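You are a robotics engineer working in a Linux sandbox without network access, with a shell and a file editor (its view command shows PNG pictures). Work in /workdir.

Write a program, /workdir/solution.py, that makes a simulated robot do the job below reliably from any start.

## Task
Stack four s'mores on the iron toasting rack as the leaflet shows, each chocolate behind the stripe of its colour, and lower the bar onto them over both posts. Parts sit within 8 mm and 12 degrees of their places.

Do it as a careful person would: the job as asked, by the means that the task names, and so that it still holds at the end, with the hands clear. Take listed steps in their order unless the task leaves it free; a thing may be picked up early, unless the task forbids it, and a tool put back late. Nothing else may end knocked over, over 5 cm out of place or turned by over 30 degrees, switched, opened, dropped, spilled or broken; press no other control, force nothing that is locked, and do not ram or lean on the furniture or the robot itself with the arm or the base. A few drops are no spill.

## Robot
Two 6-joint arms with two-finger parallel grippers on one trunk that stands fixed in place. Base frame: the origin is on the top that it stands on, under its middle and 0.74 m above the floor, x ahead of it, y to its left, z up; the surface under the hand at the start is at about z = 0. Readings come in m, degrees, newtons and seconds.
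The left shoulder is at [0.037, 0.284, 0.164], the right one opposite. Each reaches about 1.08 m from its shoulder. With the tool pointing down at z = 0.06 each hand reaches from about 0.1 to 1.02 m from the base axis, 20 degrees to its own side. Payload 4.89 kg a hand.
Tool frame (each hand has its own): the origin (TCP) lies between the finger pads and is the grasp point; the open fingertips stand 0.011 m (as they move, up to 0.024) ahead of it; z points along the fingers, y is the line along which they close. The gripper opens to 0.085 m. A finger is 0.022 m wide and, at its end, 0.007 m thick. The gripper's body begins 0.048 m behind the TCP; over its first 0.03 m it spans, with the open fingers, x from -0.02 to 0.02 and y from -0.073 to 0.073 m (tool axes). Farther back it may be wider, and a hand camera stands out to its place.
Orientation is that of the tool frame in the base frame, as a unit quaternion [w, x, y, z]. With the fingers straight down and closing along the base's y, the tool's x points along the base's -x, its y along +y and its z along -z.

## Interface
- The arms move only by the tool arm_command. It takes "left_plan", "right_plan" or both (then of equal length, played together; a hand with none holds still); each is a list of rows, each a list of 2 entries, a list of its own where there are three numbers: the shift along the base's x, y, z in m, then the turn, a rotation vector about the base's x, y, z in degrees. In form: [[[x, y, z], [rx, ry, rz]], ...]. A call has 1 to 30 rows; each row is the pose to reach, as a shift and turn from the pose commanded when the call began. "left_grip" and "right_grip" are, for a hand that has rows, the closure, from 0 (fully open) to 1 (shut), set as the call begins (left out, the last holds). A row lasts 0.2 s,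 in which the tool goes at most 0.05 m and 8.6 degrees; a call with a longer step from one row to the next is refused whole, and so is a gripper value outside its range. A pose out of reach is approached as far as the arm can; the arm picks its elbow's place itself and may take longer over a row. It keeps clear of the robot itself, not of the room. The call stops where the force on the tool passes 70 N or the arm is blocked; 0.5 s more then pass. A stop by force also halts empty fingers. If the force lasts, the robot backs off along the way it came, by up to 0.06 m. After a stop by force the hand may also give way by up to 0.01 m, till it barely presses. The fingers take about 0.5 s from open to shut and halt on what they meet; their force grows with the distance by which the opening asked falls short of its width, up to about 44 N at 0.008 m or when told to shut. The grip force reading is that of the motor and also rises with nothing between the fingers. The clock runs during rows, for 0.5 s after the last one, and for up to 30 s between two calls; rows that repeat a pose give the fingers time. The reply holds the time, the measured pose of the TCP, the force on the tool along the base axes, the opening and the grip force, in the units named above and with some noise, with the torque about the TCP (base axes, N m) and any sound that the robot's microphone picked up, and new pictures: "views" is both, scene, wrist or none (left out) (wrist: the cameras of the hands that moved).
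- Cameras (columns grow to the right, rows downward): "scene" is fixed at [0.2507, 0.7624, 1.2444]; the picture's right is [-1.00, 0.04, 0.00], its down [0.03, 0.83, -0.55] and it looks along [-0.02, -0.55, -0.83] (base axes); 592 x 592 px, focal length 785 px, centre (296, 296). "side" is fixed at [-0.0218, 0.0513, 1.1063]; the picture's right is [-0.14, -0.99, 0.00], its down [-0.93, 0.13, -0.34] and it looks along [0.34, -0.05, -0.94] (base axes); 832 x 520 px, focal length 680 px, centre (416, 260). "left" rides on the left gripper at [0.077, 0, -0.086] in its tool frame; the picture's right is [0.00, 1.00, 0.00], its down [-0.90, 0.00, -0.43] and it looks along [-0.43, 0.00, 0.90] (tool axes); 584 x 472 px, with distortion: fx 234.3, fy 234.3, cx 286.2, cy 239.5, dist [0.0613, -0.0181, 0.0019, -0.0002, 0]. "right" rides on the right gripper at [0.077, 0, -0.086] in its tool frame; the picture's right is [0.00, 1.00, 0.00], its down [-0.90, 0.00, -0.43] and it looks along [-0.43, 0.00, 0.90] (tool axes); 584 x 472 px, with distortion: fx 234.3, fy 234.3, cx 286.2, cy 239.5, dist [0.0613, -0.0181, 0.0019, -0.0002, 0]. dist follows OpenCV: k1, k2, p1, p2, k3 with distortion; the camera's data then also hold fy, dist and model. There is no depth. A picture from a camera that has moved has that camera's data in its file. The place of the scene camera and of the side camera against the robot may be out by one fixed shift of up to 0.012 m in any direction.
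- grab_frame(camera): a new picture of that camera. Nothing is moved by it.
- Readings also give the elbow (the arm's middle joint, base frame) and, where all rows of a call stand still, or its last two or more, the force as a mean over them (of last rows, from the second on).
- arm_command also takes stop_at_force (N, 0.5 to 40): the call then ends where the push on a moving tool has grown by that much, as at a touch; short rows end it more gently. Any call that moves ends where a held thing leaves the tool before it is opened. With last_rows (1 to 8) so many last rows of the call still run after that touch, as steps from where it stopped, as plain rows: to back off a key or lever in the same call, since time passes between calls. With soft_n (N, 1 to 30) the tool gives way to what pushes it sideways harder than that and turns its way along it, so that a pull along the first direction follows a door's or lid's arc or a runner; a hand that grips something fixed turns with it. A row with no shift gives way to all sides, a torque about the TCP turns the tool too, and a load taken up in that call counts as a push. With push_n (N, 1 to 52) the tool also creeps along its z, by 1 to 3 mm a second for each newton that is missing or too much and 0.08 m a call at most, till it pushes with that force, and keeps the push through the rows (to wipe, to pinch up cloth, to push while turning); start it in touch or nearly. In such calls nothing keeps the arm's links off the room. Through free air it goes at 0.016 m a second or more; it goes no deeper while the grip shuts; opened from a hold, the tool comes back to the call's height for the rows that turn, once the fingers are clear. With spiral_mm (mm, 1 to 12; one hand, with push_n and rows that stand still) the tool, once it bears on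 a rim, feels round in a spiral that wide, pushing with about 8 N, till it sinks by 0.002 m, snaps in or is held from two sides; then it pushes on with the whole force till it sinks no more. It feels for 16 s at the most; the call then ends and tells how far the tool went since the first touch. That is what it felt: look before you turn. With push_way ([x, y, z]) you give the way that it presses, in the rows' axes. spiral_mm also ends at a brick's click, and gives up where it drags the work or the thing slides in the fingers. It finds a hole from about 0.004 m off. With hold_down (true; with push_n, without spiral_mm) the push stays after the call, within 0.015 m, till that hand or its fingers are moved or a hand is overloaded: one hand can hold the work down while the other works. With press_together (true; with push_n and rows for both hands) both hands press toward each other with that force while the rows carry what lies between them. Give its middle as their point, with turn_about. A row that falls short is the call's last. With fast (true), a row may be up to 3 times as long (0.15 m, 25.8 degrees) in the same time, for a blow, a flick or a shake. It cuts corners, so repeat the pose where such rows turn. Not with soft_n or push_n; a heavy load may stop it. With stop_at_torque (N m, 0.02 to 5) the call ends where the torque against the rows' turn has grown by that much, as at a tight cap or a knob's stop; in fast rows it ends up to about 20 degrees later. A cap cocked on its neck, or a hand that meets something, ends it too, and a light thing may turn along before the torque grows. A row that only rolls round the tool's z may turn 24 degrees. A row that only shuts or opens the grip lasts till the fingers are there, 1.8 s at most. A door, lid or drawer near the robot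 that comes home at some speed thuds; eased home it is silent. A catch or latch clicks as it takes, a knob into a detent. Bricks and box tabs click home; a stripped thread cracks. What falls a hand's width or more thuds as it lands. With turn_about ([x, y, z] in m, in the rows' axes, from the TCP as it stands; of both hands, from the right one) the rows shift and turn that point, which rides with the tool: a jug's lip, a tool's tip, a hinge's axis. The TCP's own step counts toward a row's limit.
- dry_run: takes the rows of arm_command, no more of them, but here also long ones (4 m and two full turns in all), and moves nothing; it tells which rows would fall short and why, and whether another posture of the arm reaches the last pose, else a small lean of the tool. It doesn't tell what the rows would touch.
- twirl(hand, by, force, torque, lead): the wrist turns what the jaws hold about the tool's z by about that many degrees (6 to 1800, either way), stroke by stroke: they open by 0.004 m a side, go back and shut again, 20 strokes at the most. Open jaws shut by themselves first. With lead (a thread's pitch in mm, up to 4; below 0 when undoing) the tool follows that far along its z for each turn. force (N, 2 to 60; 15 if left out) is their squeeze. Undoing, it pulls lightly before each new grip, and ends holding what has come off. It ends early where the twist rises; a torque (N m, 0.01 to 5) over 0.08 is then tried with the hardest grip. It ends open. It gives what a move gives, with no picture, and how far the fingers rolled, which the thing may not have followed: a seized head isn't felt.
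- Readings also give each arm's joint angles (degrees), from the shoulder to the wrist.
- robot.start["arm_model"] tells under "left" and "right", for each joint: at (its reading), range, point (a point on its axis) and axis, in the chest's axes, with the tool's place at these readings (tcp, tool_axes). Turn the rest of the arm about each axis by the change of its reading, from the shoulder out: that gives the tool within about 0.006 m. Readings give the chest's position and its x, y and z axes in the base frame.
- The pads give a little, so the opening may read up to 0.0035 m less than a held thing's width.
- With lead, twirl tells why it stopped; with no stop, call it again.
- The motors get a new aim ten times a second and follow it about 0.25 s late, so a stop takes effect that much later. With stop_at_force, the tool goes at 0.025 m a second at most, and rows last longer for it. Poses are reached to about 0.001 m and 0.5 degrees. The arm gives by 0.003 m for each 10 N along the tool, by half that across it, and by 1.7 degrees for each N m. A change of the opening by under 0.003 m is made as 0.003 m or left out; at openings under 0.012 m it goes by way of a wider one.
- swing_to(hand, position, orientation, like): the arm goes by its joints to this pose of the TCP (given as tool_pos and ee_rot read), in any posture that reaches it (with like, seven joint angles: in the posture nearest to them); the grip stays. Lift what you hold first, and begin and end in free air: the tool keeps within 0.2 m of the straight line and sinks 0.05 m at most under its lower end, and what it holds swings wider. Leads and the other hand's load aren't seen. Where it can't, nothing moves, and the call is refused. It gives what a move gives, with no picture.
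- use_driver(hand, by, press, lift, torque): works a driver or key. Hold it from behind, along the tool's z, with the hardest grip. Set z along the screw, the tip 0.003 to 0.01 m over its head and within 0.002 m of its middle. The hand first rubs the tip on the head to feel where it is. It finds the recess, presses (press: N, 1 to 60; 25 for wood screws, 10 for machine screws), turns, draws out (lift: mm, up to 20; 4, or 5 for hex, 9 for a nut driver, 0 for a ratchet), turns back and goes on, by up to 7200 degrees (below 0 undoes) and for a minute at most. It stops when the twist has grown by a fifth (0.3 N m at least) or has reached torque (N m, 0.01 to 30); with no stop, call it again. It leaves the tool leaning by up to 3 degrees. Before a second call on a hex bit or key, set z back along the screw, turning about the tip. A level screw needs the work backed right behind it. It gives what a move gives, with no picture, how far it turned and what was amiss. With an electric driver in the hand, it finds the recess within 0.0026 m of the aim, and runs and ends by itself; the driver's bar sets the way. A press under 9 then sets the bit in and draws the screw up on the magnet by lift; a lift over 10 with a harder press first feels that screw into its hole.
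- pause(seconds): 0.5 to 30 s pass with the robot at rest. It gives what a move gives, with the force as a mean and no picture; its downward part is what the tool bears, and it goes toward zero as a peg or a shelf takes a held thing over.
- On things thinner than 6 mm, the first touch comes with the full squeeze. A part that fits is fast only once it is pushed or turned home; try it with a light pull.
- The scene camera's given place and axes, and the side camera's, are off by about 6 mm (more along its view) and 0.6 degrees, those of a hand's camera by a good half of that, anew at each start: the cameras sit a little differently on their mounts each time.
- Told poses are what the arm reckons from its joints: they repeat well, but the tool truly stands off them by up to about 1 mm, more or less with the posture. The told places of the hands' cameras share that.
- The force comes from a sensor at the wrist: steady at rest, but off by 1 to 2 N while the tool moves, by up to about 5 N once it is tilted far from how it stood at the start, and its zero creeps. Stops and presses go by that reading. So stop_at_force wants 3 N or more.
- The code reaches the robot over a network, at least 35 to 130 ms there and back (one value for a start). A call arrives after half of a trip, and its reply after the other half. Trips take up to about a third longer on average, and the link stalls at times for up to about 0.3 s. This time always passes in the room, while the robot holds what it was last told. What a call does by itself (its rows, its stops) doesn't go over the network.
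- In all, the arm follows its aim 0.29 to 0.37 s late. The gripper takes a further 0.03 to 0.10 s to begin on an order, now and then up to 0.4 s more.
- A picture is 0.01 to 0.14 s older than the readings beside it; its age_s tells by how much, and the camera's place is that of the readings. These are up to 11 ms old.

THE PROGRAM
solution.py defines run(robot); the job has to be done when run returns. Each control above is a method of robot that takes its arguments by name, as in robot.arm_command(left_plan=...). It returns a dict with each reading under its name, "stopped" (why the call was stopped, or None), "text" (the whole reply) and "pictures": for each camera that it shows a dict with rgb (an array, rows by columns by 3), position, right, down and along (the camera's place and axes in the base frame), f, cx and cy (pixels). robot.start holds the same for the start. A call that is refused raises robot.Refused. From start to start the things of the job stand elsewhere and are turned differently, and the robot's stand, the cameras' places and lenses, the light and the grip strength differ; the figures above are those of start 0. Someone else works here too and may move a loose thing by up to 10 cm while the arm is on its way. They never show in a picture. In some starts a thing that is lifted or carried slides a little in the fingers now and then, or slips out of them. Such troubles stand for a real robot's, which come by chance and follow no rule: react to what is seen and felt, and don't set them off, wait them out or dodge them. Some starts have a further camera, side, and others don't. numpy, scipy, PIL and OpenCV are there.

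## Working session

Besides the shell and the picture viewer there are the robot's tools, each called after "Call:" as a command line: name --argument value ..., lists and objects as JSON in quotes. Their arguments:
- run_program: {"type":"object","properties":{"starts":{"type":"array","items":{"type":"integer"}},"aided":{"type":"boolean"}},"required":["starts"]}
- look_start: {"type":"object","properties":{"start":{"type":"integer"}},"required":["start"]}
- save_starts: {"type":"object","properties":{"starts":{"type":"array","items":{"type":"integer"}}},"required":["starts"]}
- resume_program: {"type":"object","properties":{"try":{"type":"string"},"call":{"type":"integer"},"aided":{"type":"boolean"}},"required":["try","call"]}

Start 0 reads:
t: 0.0
left_tool_pos: [0.5225, 0.2046, 0.3]
left_ee_rot: [0.0, 0.0, 1.0, 0.0]
left_force: [0.0, 0.0, 0.0]
left_wrist_torque: [0.0, 0.0, 0.0]
left_grip_width: 0.0853
left_grasp_force: 0.0
left_joint angles: [9.8, 0.4, 0.0, 96.5, 96.9, 90.0, 9.8]
left_elbow: [0.062, 0.413, 0.589]
right_tool_pos: [0.5398, -0.1544, 0.3361]
right_ee_rot: [-0.001, 0.001, 1.0, 0.0]
right_force: [0.0, 0.0, 0.0]
right_wrist_torque: [0.0, 0.0, 0.0]
right_grip_width: 0.0853
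right_grasp_force: 0.1
right_joint angles: [14.8, 5.4, 0.0, 85.9, 91.2, 89.9, 14.9]
right_elbow: [0.097, -0.403, 0.587]
chest position: [-0.0001, 0.0, 0.164]
chest axes: [[1.0, 0.0, 0.0], [0.0, 1.0, 0.0], [0.0, 0.0, 1.0]]
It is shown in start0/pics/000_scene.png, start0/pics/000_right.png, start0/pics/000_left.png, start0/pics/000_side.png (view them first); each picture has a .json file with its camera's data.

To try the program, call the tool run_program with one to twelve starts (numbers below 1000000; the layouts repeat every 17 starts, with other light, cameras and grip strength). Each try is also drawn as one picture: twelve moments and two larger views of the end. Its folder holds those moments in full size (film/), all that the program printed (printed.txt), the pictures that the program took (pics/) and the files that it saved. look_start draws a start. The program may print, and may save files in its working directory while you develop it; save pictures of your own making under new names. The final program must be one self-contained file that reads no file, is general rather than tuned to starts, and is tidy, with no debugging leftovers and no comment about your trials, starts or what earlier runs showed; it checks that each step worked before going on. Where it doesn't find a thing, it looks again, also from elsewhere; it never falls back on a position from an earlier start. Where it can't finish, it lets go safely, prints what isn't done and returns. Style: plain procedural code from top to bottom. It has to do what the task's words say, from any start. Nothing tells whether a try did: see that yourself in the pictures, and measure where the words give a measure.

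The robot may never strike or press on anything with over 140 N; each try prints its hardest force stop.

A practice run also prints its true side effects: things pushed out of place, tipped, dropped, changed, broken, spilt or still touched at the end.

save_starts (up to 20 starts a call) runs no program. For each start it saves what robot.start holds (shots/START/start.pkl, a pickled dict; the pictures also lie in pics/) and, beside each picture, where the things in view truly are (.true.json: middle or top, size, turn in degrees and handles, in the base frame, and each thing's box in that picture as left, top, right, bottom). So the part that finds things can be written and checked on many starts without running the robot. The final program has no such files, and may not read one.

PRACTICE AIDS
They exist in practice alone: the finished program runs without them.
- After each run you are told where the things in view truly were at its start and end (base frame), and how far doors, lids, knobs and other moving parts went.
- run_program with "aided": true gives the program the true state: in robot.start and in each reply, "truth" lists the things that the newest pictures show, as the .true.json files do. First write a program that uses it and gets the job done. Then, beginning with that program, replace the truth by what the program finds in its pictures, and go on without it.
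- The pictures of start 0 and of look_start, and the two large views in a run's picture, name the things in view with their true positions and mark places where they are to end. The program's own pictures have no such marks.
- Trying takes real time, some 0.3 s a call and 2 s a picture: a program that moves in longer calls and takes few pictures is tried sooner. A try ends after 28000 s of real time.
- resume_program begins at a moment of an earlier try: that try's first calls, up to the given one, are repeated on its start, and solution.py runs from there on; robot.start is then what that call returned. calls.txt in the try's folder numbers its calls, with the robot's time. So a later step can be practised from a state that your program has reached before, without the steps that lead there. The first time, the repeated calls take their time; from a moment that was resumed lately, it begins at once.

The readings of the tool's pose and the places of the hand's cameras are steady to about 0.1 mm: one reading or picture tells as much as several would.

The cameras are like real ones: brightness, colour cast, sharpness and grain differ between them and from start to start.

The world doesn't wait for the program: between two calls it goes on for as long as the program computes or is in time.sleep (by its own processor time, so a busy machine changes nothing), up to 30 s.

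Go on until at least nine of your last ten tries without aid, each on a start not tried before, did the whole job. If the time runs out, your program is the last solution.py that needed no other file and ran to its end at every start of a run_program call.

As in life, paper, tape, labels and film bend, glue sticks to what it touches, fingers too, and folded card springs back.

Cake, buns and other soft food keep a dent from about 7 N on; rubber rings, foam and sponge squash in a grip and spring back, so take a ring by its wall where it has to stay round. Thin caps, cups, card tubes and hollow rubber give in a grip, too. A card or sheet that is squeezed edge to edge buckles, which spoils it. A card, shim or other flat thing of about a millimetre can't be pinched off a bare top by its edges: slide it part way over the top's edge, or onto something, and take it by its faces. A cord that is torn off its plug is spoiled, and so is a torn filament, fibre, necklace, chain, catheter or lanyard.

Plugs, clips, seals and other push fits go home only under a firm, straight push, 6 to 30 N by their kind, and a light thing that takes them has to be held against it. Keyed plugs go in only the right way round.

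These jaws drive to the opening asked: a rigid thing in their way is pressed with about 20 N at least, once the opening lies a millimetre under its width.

```bash
cd /workdir; ls -laR . | head -50; for f in start0/pics/*.json; do echo $f; cat $f; echo; done; nproc; free -g; python3 -c "import cv2,scipy,numpy;print(cv2.__version__,scipy.__version__,numpy.__version__)"
```

```text
.:
total 16
drwxr-xr-x  4 agent agent 4096 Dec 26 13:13 .
drwxr-xr-x 22 root  root  4096 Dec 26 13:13 ..
drwxr-xr-x  2 agent agent 4096 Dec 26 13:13 pics
drwxr-xr-x  3 agent agent 4096 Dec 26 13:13 start0

./pics:
total 8
drwxr-xr-x 2 agent agent 4096 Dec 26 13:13 .
drwxr-xr-x 4 agent agent 4096 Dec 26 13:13 ..

./start0:
total 12
drwxr-xr-x 3 agent agent 4096 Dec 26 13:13 .
drwxr-xr-x 4 agent agent 4096 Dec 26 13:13 ..
drwxr-xr-x 2 agent agent 4096 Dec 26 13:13 pics

./start0/pics:
total 1848
drwxr-xr-x 2 agent agent   4096 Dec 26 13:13 .
drwxr-xr-x 3 agent agent   4096 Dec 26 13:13 ..
-rw-r--r-- 1 agent agent    274 Jan  1  1970 000_left.json
-rw-r--r-- 1 agent agent 360719 Jan  1  1970 000_left.png
-rw-r--r-- 1 agent agent    275 Jan  1  1970 000_right.json
-rw-r--r-- 1 agent agent 381979 Jan  1  1970 000_right.png
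-rw-r--r-- 1 agent agent    198 Jan  1  1970 000_scene.json
-rw-r--r-- 1 agent agent 498845 Jan  1  1970 000_scene.png
-rw-r--r-- 1 agent agent    197 Jan  1  1970 000_side.json
-rw-r--r-- 1 agent agent 618256 Jan  1  1970 000_side.png
start0/pics/000_left.json
{"position": [0.4453, 0.2042, 0.3856], "right": [0.0001, 1.0, 0.0019], "down": [0.9025, -0.0009, 0.4306], "along": [0.4306, 0.0017, -0.9025], "f": 234.3, "cx": 286.2, "cy": 239.5, "fy": 234.3, "dist": [0.0613, -0.0181, 0.0019, -0.0002, 0], "model": "radial", "age_s": 0.032}
start0/pics/000_right.json
{"position": [0.4624, -0.1549, 0.4224], "right": [0.0014, 1.0, 0.0019], "down": [0.9029, -0.0021, 0.4297], "along": [0.4297, 0.0011, -0.9029], "f": 234.3, "cx": 286.2, "cy": 239.5, "fy": 234.3, "dist": [0.0613, -0.0181, 0.0019, -0.0002, 0], "model": "radial", "age_s": 0.041}
start0/pics/000_scene.json
{"position": [0.2507, 0.7624, 1.2444], "right": [-0.9993, 0.0374, 0.0], "down": [0.0312, 0.8337, -0.5513], "along": [-0.0206, -0.5509, -0.8343], "f": 785.0, "cx": 296.0, "cy": 296.0, "age_s": 0.071}
start0/pics/000_side.json
{"position": [-0.0218, 0.0513, 1.1063], "right": [-0.139, -0.9903, 0.0], "down": [-0.9309, 0.1306, -0.3411], "along": [0.3378, -0.0474, -0.94], "f": 680.4, "cx": 416.0, "cy": 260.0, "age_s": 0.079}
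2
               total        used        free      shared  buff/cache   available
Mem:               3           0           3           0           0           3
Swap:              0           0           0
4.12.0 1.16.1 2.3.5
```

View /workdir/start0/pics/000_scene.png

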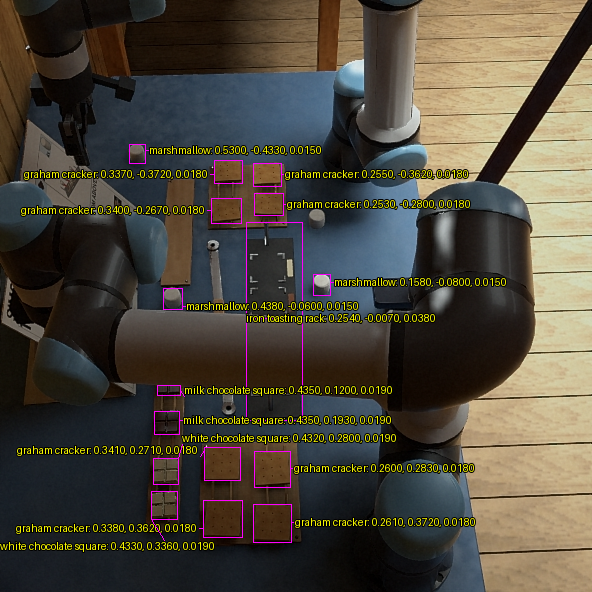

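View /workdir/start0/pics/000_side.png

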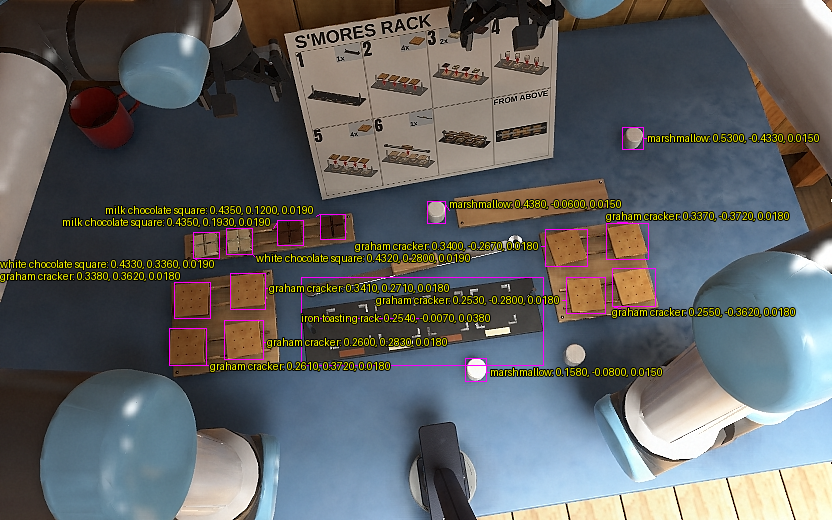

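View /workdir/start0/pics/000_left.png

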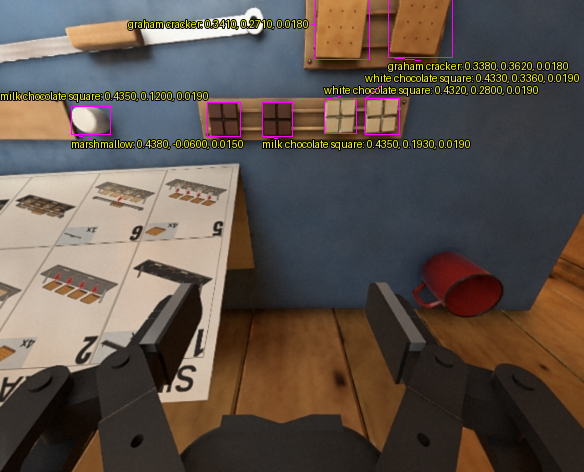

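View /workdir/start0/pics/000_right.png

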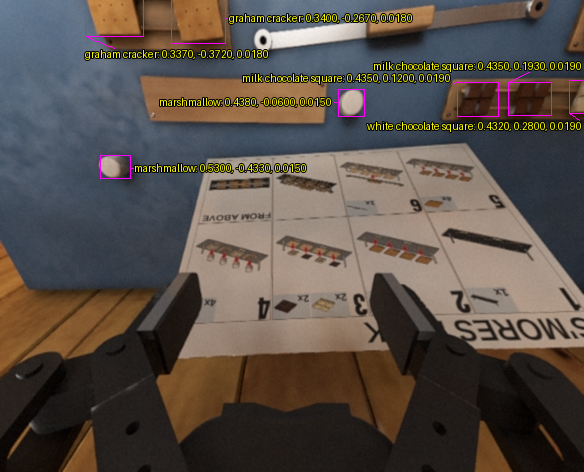

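Call:
save_starts --starts '[0,1,2,3,4,5,6,7,8,9,10,11,12,13,14,15,16]'

```text
shots/0: start.pkl, pics/000_scene.true.json, pics/000_right.true.json, pics/000_left.true.json, pics/000_side.true.json
shots/1: start.pkl, pics/000_scene.true.json, pics/000_right.true.json, pics/000_left.true.json, pics/000_side.true.json
shots/2: start.pkl, pics/000_scene.true.json, pics/000_right.true.json, pics/000_left.true.json, pics/000_side.true.json
shots/3: start.pkl, pics/000_scene.true.json, pics/000_right.true.json, pics/000_left.true.json, pics/000_side.true.json
shots/4: start.pkl, pics/000_scene.true.json, pics/000_right.true.json, pics/000_left.true.json, pics/000_side.true.json
shots/5: start.pkl, pics/000_scene.true.json, pics/000_right.true.json, pics/000_left.true.json, pics/000_side.true.json
shots/6: start.pkl, pics/000_scene.true.json, pics/000_right.true.json, pics/000_left.true.json, pics/000_side.true.json
shots/7: start.pkl, pics/000_scene.true.json, pics/000_right.true.json, pics/000_left.true.json, pics/000_side.true.json
shots/8: start.pkl, pics/000_scene.true.json, pics/000_right.true.json, pics/000_left.true.json, pics/000_side.true.json
shots/9: start.pkl, pics/000_scene.true.json, pics/000_right.true.json, pics/000_left.true.json, pics/000_side.true.json
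shots/10: start.pkl, pics/000_scene.true.json, pics/000_right.true.json, pics/000_left.true.json, pics/000_side.true.json
shots/11: start.pkl, pics/000_scene.true.json, pics/000_right.true.json, pics/000_left.true.json, pics/000_side.true.json
shots/12: start.pkl, pics/000_scene.true.json, pics/000_right.true.json, pics/000_left.true.json, pics/000_side.true.json
shots/13: start.pkl, pics/000_scene.true.json, pics/000_right.true.json, pics/000_left.true.json, pics/000_side.true.json
shots/14: start.pkl, pics/000_scene.true.json, pics/000_right.true.json, pics/000_left.true.json, pics/000_side.true.json
shots/15: start.pkl, pics/000_scene.true.json, pics/000_right.true.json, pics/000_left.true.json, pics/000_side.true.json
shots/16: start.pkl, pics/000_scene.true.json, pics/000_right.true.json, pics/000_left.true.json, pics/000_side.true.json
```

```bash
cd /workdir; ls -R shots/0; cat shots/0/pics/000_side.true.json; echo; cat shots/0/pics/000_scene.true.json; python3 -c "
import pickle
s=pickle.load(open('shots/0/start.pkl','rb'))
for k,v in s.items():
    if k=='pictures':
        for c,p in v.items(): print(c,{a:(b.shape if a=='rgb' else b) for a,b in p.items()})
    else: print(k,repr(v))
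"
```

```text
shots/0:
pics
start.pkl

shots/0/pics:
000_left.json
000_left.png
000_left.true.json
000_right.json
000_right.png
000_right.true.json
000_scene.json
000_scene.png
000_scene.true.json
000_side.json
000_side.png
000_side.true.json
{"time_s": 0.0, "things": [{"name": "iron toasting rack", "centre": [0.254, -0.007, 0.038], "size": [0.39, 0.094, 0.075], "yaw": -90.0, "tilt": 0, "foot_top_z": [0.0, 0.075], "box": [301, 277, 543, 365]}, {"name": "graham cracker", "centre": [0.341, 0.271, 0.018], "size": [0.056, 0.056, 0.006], "yaw": -92.0, "tilt": 0, "foot_top_z": [0.015, 0.022], "box": [230, 273, 265, 309]}, {"name": "graham cracker", "centre": [0.338, 0.362, 0.018], "size": [0.056, 0.056, 0.006], "yaw": -94.0, "tilt": 0, "foot_top_z": [0.015, 0.022], "box": [174, 282, 210, 318]}, {"name": "graham cracker", "centre": [0.26, 0.283, 0.018], "size": [0.056, 0.056, 0.006], "yaw": -88.0, "tilt": 0, "foot_top_z": [0.015, 0.022], "box": [224, 320, 263, 359]}, {"name": "graham cracker", "centre": [0.261, 0.372, 0.018], "size": [0.056, 0.056, 0.006], "yaw": -94.0, "tilt": 0, "foot_top_z": [0.015, 0.022], "box": [169, 328, 206, 365]}, {"name": "graham cracker", "centre": [0.34, -0.267, 0.018], "size": [0.056, 0.056, 0.006], "yaw": -84.0, "tilt": 0, "foot_top_z": [0.015, 0.022], "box": [545, 229, 587, 266]}, {"name": "graham cracker", "centre": [0.337, -0.372, 0.018], "size": [0.056, 0.056, 0.006], "yaw": -88.0, "tilt": 0, "foot_top_z": [0.015, 0.022], "box": [606, 223, 648, 259]}, {"name": "graham cracker", "centre": [0.253, -0.28, 0.018], "size": [0.056, 0.056, 0.006], "yaw": -93.0, "tilt": 0, "foot_top_z": [0.015, 0.022], "box": [566, 277, 605, 313]}, {"name": "graham cracker", "centre": [0.255, -0.362, 0.018], "size": [0.056, 0.056, 0.006], "yaw": -88.0, "tilt": 0, "foot_top_z":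 [0.015, 0.022], "box": [612, 268, 655, 306]}, {"name": "milk chocolate square", "centre": [0.435, 0.12, 0.019], "size": [0.04, 0.04, 0.007], "yaw": -90.0, "tilt": 0, "foot_top_z": [0.015, 0.022], "box": [320, 214, 345, 239]}, {"name": "white chocolate square", "centre": [0.432, 0.28, 0.019], "size": [0.04, 0.04, 0.007], "yaw": -89.0, "tilt": 0, "foot_top_z": [0.015, 0.022], "box": [226, 228, 252, 254]}, {"name": "milk chocolate square", "centre": [0.435, 0.193, 0.019], "size": [0.04, 0.04, 0.007], "yaw": -90.0, "tilt": 0, "foot_top_z": [0.015, 0.022], "box": [277, 220, 303, 245]}, {"name": "white chocolate square", "centre": [0.433, 0.336, 0.019], "size": [0.04, 0.04, 0.007], "yaw": -87.0, "tilt": 0, "foot_top_z": [0.015, 0.022], "box": [193, 232, 219, 258]}, {"name": "marshmallow", "centre": [0.158, -0.08, 0.015], "size": [0.032, 0.032, 0.03], "yaw": 146.0, "tilt": 0, "foot_top_z": [0.0, 0.03], "box": [465, 358, 486, 381]}, {"name": "marshmallow", "centre": [0.438, -0.06, 0.015], "size": [0.032, 0.032, 0.03], "yaw": -95.0, "tilt": 0, "foot_top_z": [0.0, 0.03], "box": [427, 201, 445, 223]}, {"name": "marshmallow", "centre": [0.53, -0.433, 0.015], "size": [0.032, 0.032, 0.03], "yaw": 53.0, "tilt": 0, "foot_top_z": [0.0, 0.03], "box": [622, 127, 643, 149]}]}
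{"time_s": 0.0, "things": [{"name": "iron toasting rack", "centre": [0.254, -0.007, 0.038], "size": [0.39, 0.094, 0.075], "yaw": -90.0, "tilt": 0, "foot_top_z": [0.0, 0.075], "box": [246, 222, 302, 420]}, {"name": "graham cracker", "centre": [0.341, 0.271, 0.018], "size": [0.056, 0.056, 0.006], "yaw": -92.0, "tilt": 0, "foot_top_z": [0.015, 0.022], "box": [204, 447, 240, 480]}, {"name": "graham cracker", "centre": [0.338, 0.362, 0.018], "size": [0.056, 0.056, 0.006], "yaw": -94.0, "tilt": 0, "foot_top_z": [0.015, 0.022], "box": [203, 500, 242, 537]}, {"name": "graham cracker", "centre": [0.26, 0.283, 0.018], "size": [0.056, 0.056, 0.006], "yaw": -88.0, "tilt": 0, "foot_top_z": [0.015, 0.022], "box": [254, 451, 290, 487]}, {"name": "graham cracker", "centre": [0.261, 0.372, 0.018], "size": [0.056, 0.056, 0.006], "yaw": -94.0, "tilt": 0, "foot_top_z": [0.015, 0.022], "box": [253, 504, 291, 542]}, {"name": "graham cracker", "centre": [0.34, -0.267, 0.018], "size": [0.056, 0.056, 0.006], "yaw": -84.0, "tilt": 0, "foot_top_z": [0.015, 0.022], "box": [211, 198, 241, 223]}, {"name": "graham cracker", "centre": [0.337, -0.372, 0.018], "size": [0.056, 0.056, 0.006], "yaw": -88.0, "tilt": 0, "foot_top_z": [0.015, 0.022], "box": [214, 160, 242, 183]}, {"name": "graham cracker", "centre": [0.253, -0.28, 0.018], "size": [0.056, 0.056, 0.006], "yaw": -93.0, "tilt": 0, "foot_top_z": [0.015, 0.022], "box": [254, 193, 283, 215]}, {"name": "graham cracker", "centre": [0.255, -0.362, 0.018], "size": [0.056, 0.056, 0.006], "yaw": -88.0, "tilt": 0, "foot_top_z": [0.015, 0.022], "box": [253, 163, 281, 186]}, {"name": "milk chocolate square", "centre": [0.435, 0.12, 0.019], "size": [0.04, 0.04, 0.007], "yaw": -90.0, "tilt": 0, "foot_top_z": [0.015, 0.022], "box": [157, 385, 180, 395]}, {"name":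 "white chocolate square", "centre": [0.432, 0.28, 0.019], "size": [0.04, 0.04, 0.007], "yaw": -89.0, "tilt": 0, "foot_top_z": [0.015, 0.022], "box": [153, 458, 178, 484]}, {"name": "milk chocolate square", "centre": [0.435, 0.193, 0.019], "size": [0.04, 0.04, 0.007], "yaw": -90.0, "tilt": 0, "foot_top_z": [0.015, 0.022], "box": [154, 411, 179, 434]}, {"name": "white chocolate square", "centre": [0.433, 0.336, 0.019], "size": [0.04, 0.04, 0.007], "yaw": -87.0, "tilt": 0, "foot_top_z": [0.015, 0.022], "box": [151, 491, 177, 519]}, {"name": "marshmallow", "centre": [0.158, -0.08, 0.015], "size": [0.032, 0.032, 0.03], "yaw": 146.0, "tilt": 0, "foot_top_z": [0.0, 0.03], "box": [313, 274, 330, 295]}, {"name": "marshmallow", "centre": [0.438, -0.06, 0.015], "size": [0.032, 0.032, 0.03], "yaw": -95.0, "tilt": 0, "foot_top_z": [0.0, 0.03], "box": [163, 288, 182, 309]}, {"name": "marshmallow", "centre": [0.53, -0.433, 0.015], "size": [0.032, 0.032, 0.03], "yaw": 53.0, "tilt": 0, "foot_top_z": [0.0, 0.03], "box": [129, 144, 145, 163]}]}stopped None
text 't: 0.0\nleft_tool_pos: [0.5225, 0.2046, 0.3]\nleft_ee_rot: [0.0, 0.0, 1.0, 0.0]\nleft_force: [0.0, 0.0, 0.0]\nleft_wrist_torque: [0.0, 0.0, 0.0]\nleft_grip_width: 0.0853\nleft_grasp_force: 0.0\nleft_joint angles: [9.8, 0.4, 0.0, 96.5, 96.9, 90.0, 9.8]\nleft_elbow: [0.062, 0.413, 0.589]\nright_tool_pos: [0.5398, -0.1544, 0.3361]\nright_ee_rot: [-0.001, 0.001, 1.0, 0.0]\nright_force: [0.0, 0.0, 0.0]\nright_wrist_torque: [0.0, 0.0, 0.0]\nright_grip_width: 0.0853\nright_grasp_force: 0.1\nright_joint angles: [14.8, 5.4, 0.0, 85.9, 91.2, 89.9, 14.9]\nright_elbow: [0.097, -0.403, 0.587]\nchest position: [-0.0001, 0.0, 0.164]\nchest axes: [[1.0, 0.0, 0.0], [0.0, 1.0, 0.0], [0.0, 0.0, 1.0]]'
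t 0.0
left_tool_pos [0.5225, 0.2046, 0.3]
left_ee_rot [0.0, 0.0, 1.0, 0.0]
left_force [0.0, 0.0, 0.0]
left_wrist_torque [0.0, 0.0, 0.0]
left_grip_width 0.0853
left_grasp_force 0.0
left_joint angles [9.8, 0.4, 0.0, 96.5, 96.9, 90.0, 9.8]
left_elbow [0.062, 0.413, 0.589]
right_tool_pos [0.5398, -0.1544, 0.3361]
right_ee_rot [-0.001, 0.001, 1.0, 0.0]
right_force [0.0, 0.0, 0.0]
right_wrist_torque [0.0, 0.0, 0.0]
right_grip_width 0.0853
right_grasp_force 0.1
right_joint angles [14.8, 5.4, 0.0, 85.9, 91.2, 89.9, 14.9]
right_elbow [0.097, -0.403, 0.587]
chest position [-0.0001, 0.0, 0.164]
chest axes [[1.0, 0.0, 0.0], [0.0, 1.0, 0.0], [0.0, 0.0, 1.0]]
scene {'position': array([0.2507, 0.7624, 1.2444]), 'right': array([-0.9993,  0.0374,  0.    ]), 'down': array([ 0.0312,  0.8337, -0.5513]), 'along': array([-0.0206, -0.5509, -0.8343]), 'f': 785.0, 'cx': 296.0, 'cy': 296.0, 'age_s': 0.071, 'rgb': (592, 592, 3)}
right {'position': array([ 0.4624, -0.1549,  0.4224]), 'right': array([0.0014, 1.    , 0.0019]), 'down': array([ 0.9029, -0.0021,  0.4297]), 'along': array([ 0.4297,  0.0011, -0.9029]), 'f': 234.3, 'cx': 286.2, 'cy': 239.5, 'fy': 234.3, 'dist': array([ 0.0613, -0.0181,  0.0019, -0.0002,  0.    ]), 'model': 'radial', 'age_s': 0.041, 'rgb': (472, 584, 3)}
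left {'position': array([0.4453, 0.2042, 0.3856]), 'right': array([1.0e-04, 1.0e+00, 1.9e-03]), 'down': array([ 9.025e-01, -9.000e-04,  4.306e-01]), 'along': array([ 0.4306,  0.0017, -0.9025]), 'f': 234.3, 'cx': 286.2, 'cy': 239.5, 'fy': 234.3, 'dist': array([ 0.0613, -0.0181,  0.0019, -0.0002,  0.    ]), 'model': 'radial', 'age_s': 0.032, 'rgb': (472, 584, 3)}
side {'position': array([-0.0218,  0.0513,  1.1063]), 'right': array([-0.139 , -0.9903,  0.    ]), 'down': array([-0.9309,  0.1306, -0.3411]), 'along': array([ 0.3378, -0.0474, -0.94  ]), 'f': 680.4, 'cx': 416.0, 'cy': 260.0, 'age_s': 0.079, 'rgb': (520, 832, 3)}
arm_model {'left': {'at': [9.77, 0.42, 0.0, 96.47, 96.89, 90.01, 9.76], 'range': [[-170.0, 170.0], [-95.0, 112.0], [0.0, 0.0], [2.0, 164.0], [-66.0, 273.0], [-170.0, 170.0], [-175.0, 175.0]], 'point': [[0.06, 0.42, 0.0], [0.0366, 0.284, 0.0], [0.0366, 0.284, 0.0], [0.0619, 0.4126, 0.425], [0.4454, 0.3465, 0.378], [0.4238, 0.2214, 0.378], [0.5224, 0.2044, 0.278]], 'axis': [[0.0, 0.0, -1.0], [0.1697, 0.9855, 0.0], [0.0, 0.0, 0.0], [0.1697, 0.9855, 0.0], [-0.1697, -0.9855, 0.0], [0.9855, -0.1697, 0.0], [0.0, -0.0002, 1.0]], 'slides': [False, False, False, False, False, False, False], 'tcp': [0.5224, 0.2045, 0.136], 'tool_axes': [[-1.0, 0.0002, 0.0], [0.0002, 1.0, 0.0002], [0.0, 0.0002, -1.0]]}, 'right': {'at': [14.8, 5.4, 0.0, 85.86, 91.2, 89.94, 14.89], 'range': [[-170.0, 170.0], [-95.0, 112.0], [0.0, 0.0], [2.0, 164.0], [-66.0, 273.0], [-170.0, 170.0], [-175.0, 175.0]], 'point': [[0.06, -0.42, 0.0], [0.0247, -0.2866, 0.0], [0.0247, -0.2866, 0.0], [0.0969, -0.403, 0.4232], [0.4758, -0.3029, 0.4145], [0.4433, -0.1801, 0.4145], [0.5399, -0.1545, 0.3144]], 'axis': [[0.0, 0.0, 1.0], [-0.2555, 0.9668, 0.0], [0.0, 0.0, 0.0], [-0.2555, 0.9668, 0.0], [0.2555, -0.9668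, 0.0], [-0.9668, -0.2555, 0.001], [-0.0013, 0.0008, -1.0]], 'slides': [False, False, False, False, False, False, False], 'tcp': [0.5397, -0.1544, 0.1724], 'tool_axes': [[-1.0, 0.0015, 0.0013], [0.0015, 1.0, 0.0008], [-0.0013, 0.0008, -1.0]]}}
```

View /workdir/shots/0/pics/000_side.png

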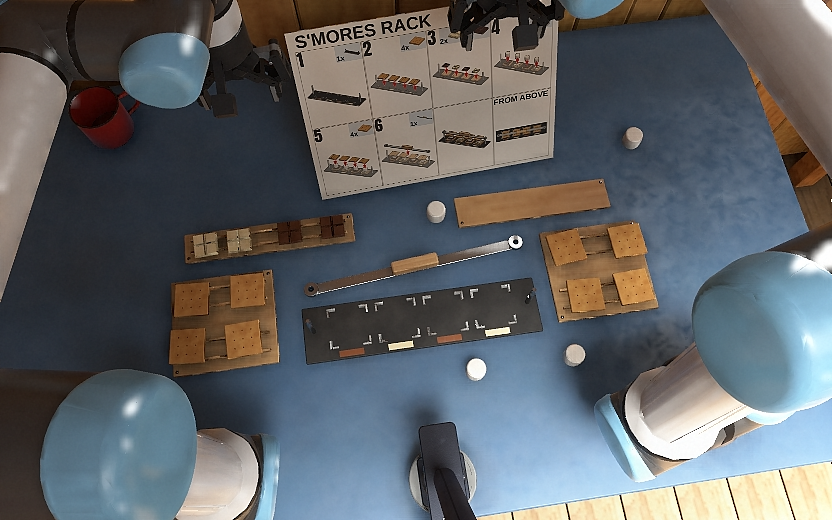

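```bash
cd /workdir; mkdir -p v; python3 -c "
import cv2,numpy as np,os
ims=[]
for s in range(17):
    p=f'shots/{s}/pics/000_side.png'
    im=cv2.imread(p); print(s,im.shape)
    im=cv2.resize(im,(832,520)); cv2.putText(im,str(s),(10,500),0,1.2,(0,255,255),2); ims.append(im)
ims.append(np.zeros_like(ims[0]))
for k in range(3):
    g=ims[k*6:k*6+6]
    cv2.imwrite(f'v/side{k}.png',np.vstack([np.hstack(g[i:i+2]) for i in (0,2,4)]))
"
python3 - <<'E'
import json,glob,pickle
for s in range(17):
    st=pickle.load(open(f'/workdir/shots/{s}/start.pkl','rb'))
    print('==',s,st['left_tool_pos'],st['right_tool_pos'],st['left_ee_rot'],st['chest position'],{c:(p['rgb'].shape[:2],p['f'],list(p['position'].round(2))) for c,p in st['pictures'].items()})
E
```

```text
0 (520, 832, 3)
1 (520, 832, 3)
2 (520, 832, 3)
3 (520, 832, 3)
4 (520, 832, 3)
5 (520, 832, 3)
6 (520, 832, 3)
7 (520, 832, 3)
8 (520, 832, 3)
9 (520, 832, 3)
10 (520, 832, 3)
11 (520, 832, 3)
12 (520, 832, 3)
13 (520, 832, 3)
14 (520, 832, 3)
15 (520, 832, 3)
16 (520, 832, 3)
== 0 [0.5225, 0.2046, 0.3] [0.5398, -0.1544, 0.3361] [0.0, 0.0, 1.0, 0.0] [-0.0001, 0.0, 0.164] {'scene': ((592, 592), 785.0, [np.float64(0.25), np.float64(0.76), np.float64(1.24)]), 'right': ((472, 584), 234.3, [np.float64(0.46), np.float64(-0.15), np.float64(0.42)]), 'left': ((472, 584), 234.3, [np.float64(0.45), np.float64(0.2), np.float64(0.39)]), 'side': ((520, 832), 680.4, [np.float64(-0.02), np.float64(0.05), np.float64(1.11)])}
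== 1 [0.6091, 0.2719, 0.3329] [0.5237, -0.2003, 0.2864] [0.0, 0.0, 1.0, 0.0] [-0.0, 0.0001, 0.164] {'scene': ((592, 592), 582.3, [np.float64(0.38), np.float64(0.62), np.float64(0.84)]), 'right': ((472, 584), 234.3, [np.float64(0.45), np.float64(-0.2), np.float64(0.37)]), 'left': ((472, 584), 234.3, [np.float64(0.53), np.float64(0.27), np.float64(0.42)]), 'side': ((520, 832), 551.6, [np.float64(0.03), np.float64(-0.21), np.float64(1.07)])}
== 2 [0.5328, 0.4377, 0.2519] [0.5581, -0.0591, 0.2522] [0.0, -0.001, 1.0, 0.0] [0.0001, 0.0, 0.1639] {'scene': ((592, 592), 790.0, [np.float64(-0.31), np.float64(0.84), np.float64(1.0)]), 'right': ((472, 584), 234.3, [np.float64(0.48), np.float64(-0.06), np.float64(0.34)]), 'left': ((472, 584), 234.3, [np.float64(0.46), np.float64(0.44), np.float64(0.34)]), 'side': ((520, 832), 701.2, [np.float64(0.18), np.float64(-0.78), np.float64(1.06)])}
== 3 [0.5713, 0.285, 0.2767] [0.5568, -0.2276, 0.2531] [0.0, 0.0, 1.0, 0.0] [0.0001, 0.0, 0.164] {'scene': ((592, 592), 569.0, [np.float64(0.32), np.float64(-0.59), np.float64(0.88)]), 'right': ((472, 584), 234.3, [np.float64(0.48), np.float64(-0.23), np.float64(0.34)]), 'left': ((472, 584), 234.3, [np.float64(0.5), np.float64(0.28), np.float64(0.36)]), 'side': ((520, 832), 595.6, [np.float64(0.08), np.float64(0.22), np.float64(1.05)])}
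== 4 [0.4904, 0.4014, 0.2885] [0.4678, -0.0819, 0.3466] [0.0, -0.001, 1.0, 0.0] [-0.0001, -0.0, 0.164] {'scene': ((592, 592), 813.3, [np.float64(-0.19), np.float64(-0.88), np.float64(1.44)]), 'right': ((472, 584), 234.3, [np.float64(0.39), np.float64(-0.08), np.float64(0.43)]), 'left': ((472, 584), 234.3, [np.float64(0.41), np.float64(0.4), np.float64(0.37)]), 'side': ((520, 832), 669.9, [np.float64(-0.01), np.float64(0.19), np.float64(1.04)])}
== 5 [0.5301, 0.427, 0.3366] [0.5571, -0.067, 0.2762] [-0.001, 0.0, 1.0, 0.0] [0.0, 0.0, 0.164] {'scene': ((592, 592), 517.6, [np.float64(0.04), np.float64(-0.74), np.float64(0.63)]), 'right': ((472, 584), 234.3, [np.float64(0.48), np.float64(-0.07), np.float64(0.36)]), 'left': ((472, 584), 234.3, [np.float64(0.45), np.float64(0.43), np.float64(0.42)]), 'side': ((520, 832), 560.2, [np.float64(0.66), np.float64(-0.66), np.float64(0.63)])}
== 6 [0.5506, 0.4477, 0.2904] [0.5503, -0.1104, 0.2936] [0.0, 0.0, 1.0, 0.0] [-0.0, 0.0, 0.1642] {'scene': ((592, 592), 526.0, [np.float64(0.38), np.float64(-0.49), np.float64(0.94)]), 'right': ((472, 584), 234.3, [np.float64(0.47), np.float64(-0.11), np.float64(0.38)]), 'left': ((472, 584), 234.3, [np.float64(0.47), np.float64(0.45), np.float64(0.38)]), 'side': ((520, 832), 714.3, [np.float64(-0.35), np.float64(-0.82), np.float64(1.48)])}
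== 7 [0.5742, 0.2228, 0.263] [0.5875, -0.2779, 0.3137] [-0.001, 0.0, 1.0, 0.0] [0.0, -0.0001, 0.164] {'scene': ((592, 592), 813.3, [np.float64(-0.24), np.float64(-0.87), np.float64(1.56)]), 'right': ((472, 584), 234.3, [np.float64(0.51), np.float64(-0.28), np.float64(0.4)]), 'left': ((472, 584), 234.3, [np.float64(0.5), np.float64(0.22), np.float64(0.35)]), 'side': ((520, 832), 630.1, [np.float64(0.44), np.float64(-0.74), np.float64(1.23)])}
== 8 [0.5899, 0.3852, 0.2553] [0.5415, -0.1479, 0.3143] [0.0, -0.001, 1.0, 0.0] [-0.0001, 0.0, 0.1639] {'scene': ((592, 592), 674.0, [np.float64(0.1), np.float64(-0.83), np.float64(0.7)]), 'right': ((472, 584), 234.3, [np.float64(0.46), np.float64(-0.15), np.float64(0.4)]), 'left': ((472, 584), 234.3, [np.float64(0.51), np.float64(0.38), np.float64(0.34)]), 'side': ((520, 832), 628.4, [np.float64(-0.12), np.float64(0.65), np.float64(0.7)])}
== 9 [0.3754, 0.5377, 0.346] [0.3839, 0.0592, 0.3172] [-0.001, 0.0, 1.0, 0.0] [-0.0001, -0.0002, 0.164] {'scene': ((592, 592), 493.4, [np.float64(0.67), np.float64(0.69), np.float64(0.82)]), 'right': ((472, 584), 234.3, [np.float64(0.31), np.float64(0.06), np.float64(0.4)]), 'left': ((472, 584), 234.3, [np.float64(0.3), np.float64(0.54), np.float64(0.43)]), 'side': ((520, 832), 666.1, [np.float64(0.04), np.float64(-0.69), np.float64(0.43)])}
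== 10 [0.5856, 0.349, 0.3023] [0.5419, -0.1438, 0.3397] [0.001, 0.0, 1.0, 0.0] [0.0001, 0.0, 0.164] {'scene': ((592, 592), 551.4, [np.float64(0.16), np.float64(-0.75), np.float64(0.65)]), 'right': ((472, 584), 234.3, [np.float64(0.47), np.float64(-0.14), np.float64(0.43)]), 'left': ((472, 584), 234.3, [np.float64(0.51), np.float64(0.35), np.float64(0.39)]), 'side': ((520, 832), 710.8, [np.float64(0.08), np.float64(0.79), np.float64(0.73)])}
== 11 [0.4767, 0.2969, 0.3505] [0.5229, -0.2035, 0.255] [0.001, -0.001, 1.0, 0.0] [-0.0001, -0.0002, 0.1641] {'scene': ((592, 592), 813.3, [np.float64(0.03), np.float64(-1.43), np.float64(1.01)]), 'right': ((472, 584), 234.3, [np.float64(0.45), np.float64(-0.2), np.float64(0.34)]), 'left': ((472, 584), 234.3, [np.float64(0.4), np.float64(0.3), np.float64(0.44)]), 'side': ((520, 832), 714.3, [np.float64(-0.74), np.float64(-1.59), np.float64(1.25)])}
== 12 [0.5248, 0.1979, 0.3312] [0.5084, -0.2369, 0.2902] [0.0, 0.0, 1.0, 0.0] [-0.0002, -0.0001, 0.1641] {'scene': ((592, 592), 570.5, [np.float64(0.29), np.float64(0.56), np.float64(0.92)]), 'right': ((472, 584), 234.3, [np.float64(0.43), np.float64(-0.24), np.float64(0.38)]), 'left': ((472, 584), 234.3, [np.float64(0.45), np.float64(0.2), np.float64(0.42)]), 'side': ((520, 832), 712.9, [np.float64(-0.05), np.float64(-0.14), np.float64(1.08)])}
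== 13 [0.5225, 0.35, 0.2772] [0.5359, -0.165, 0.3091] [0.0, 0.0, 1.0, 0.0] [-0.0, 0.0, 0.1639] {'scene': ((592, 592), 587.8, [np.float64(0.15), np.float64(-0.53), np.float64(0.94)]), 'right': ((472, 584), 234.3, [np.float64(0.46), np.float64(-0.16), np.float64(0.4)]), 'left': ((472, 584), 234.3, [np.float64(0.45), np.float64(0.35), np.float64(0.36)]), 'side': ((520, 832), 567.3, [np.float64(0.09), np.float64(0.05), np.float64(1.09)])}
== 14 [0.5512, 0.5146, 0.3041] [0.5619, -0.0188, 0.3089] [0.0, 0.0, 1.0, 0.0] [0.0, 0.0001, 0.164] {'scene': ((592, 592), 625.3, [np.float64(0.32), np.float64(-0.66), np.float64(0.76)]), 'right': ((472, 584), 234.3, [np.float64(0.48), np.float64(-0.02), np.float64(0.39)]), 'left': ((472, 584), 234.3, [np.float64(0.47), np.float64(0.51), np.float64(0.39)]), 'side': ((520, 832), 584.9, [np.float64(0.03), np.float64(-0.16), np.float64(1.08)])}
== 15 [0.5247, 0.2005, 0.3174] [0.5151, -0.2224, 0.2919] [0.001, -0.001, 1.0, 0.0] [-0.0001, -0.0001, 0.1638] {'scene': ((592, 592), 565.2, [np.float64(-0.06), np.float64(-0.74), np.float64(0.73)]), 'right': ((472, 584), 234.3, [np.float64(0.44), np.float64(-0.22), np.float64(0.38)]), 'left': ((472, 584), 234.3, [np.float64(0.45), np.float64(0.2), np.float64(0.4)]), 'side': ((520, 832), 714.3, [np.float64(-0.18), np.float64(-0.99), np.float64(1.51)])}
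== 16 [0.514, 0.2245, 0.3532] [0.543, -0.1407, 0.3546] [0.0, 0.0, 1.0, 0.0] [0.0001, -0.0002, 0.1638] {'scene': ((592, 592), 692.9, [np.float64(0.08), np.float64(-0.72), np.float64(0.69)]), 'right': ((472, 584), 234.3, [np.float64(0.47), np.float64(-0.14), np.float64(0.44)]), 'left': ((472, 584), 234.3, [np.float64(0.44), np.float64(0.22), np.float64(0.44)]), 'side': ((520, 832), 603.7, [np.float64(0.2), np.float64(0.75), np.float64(0.69)])}
```

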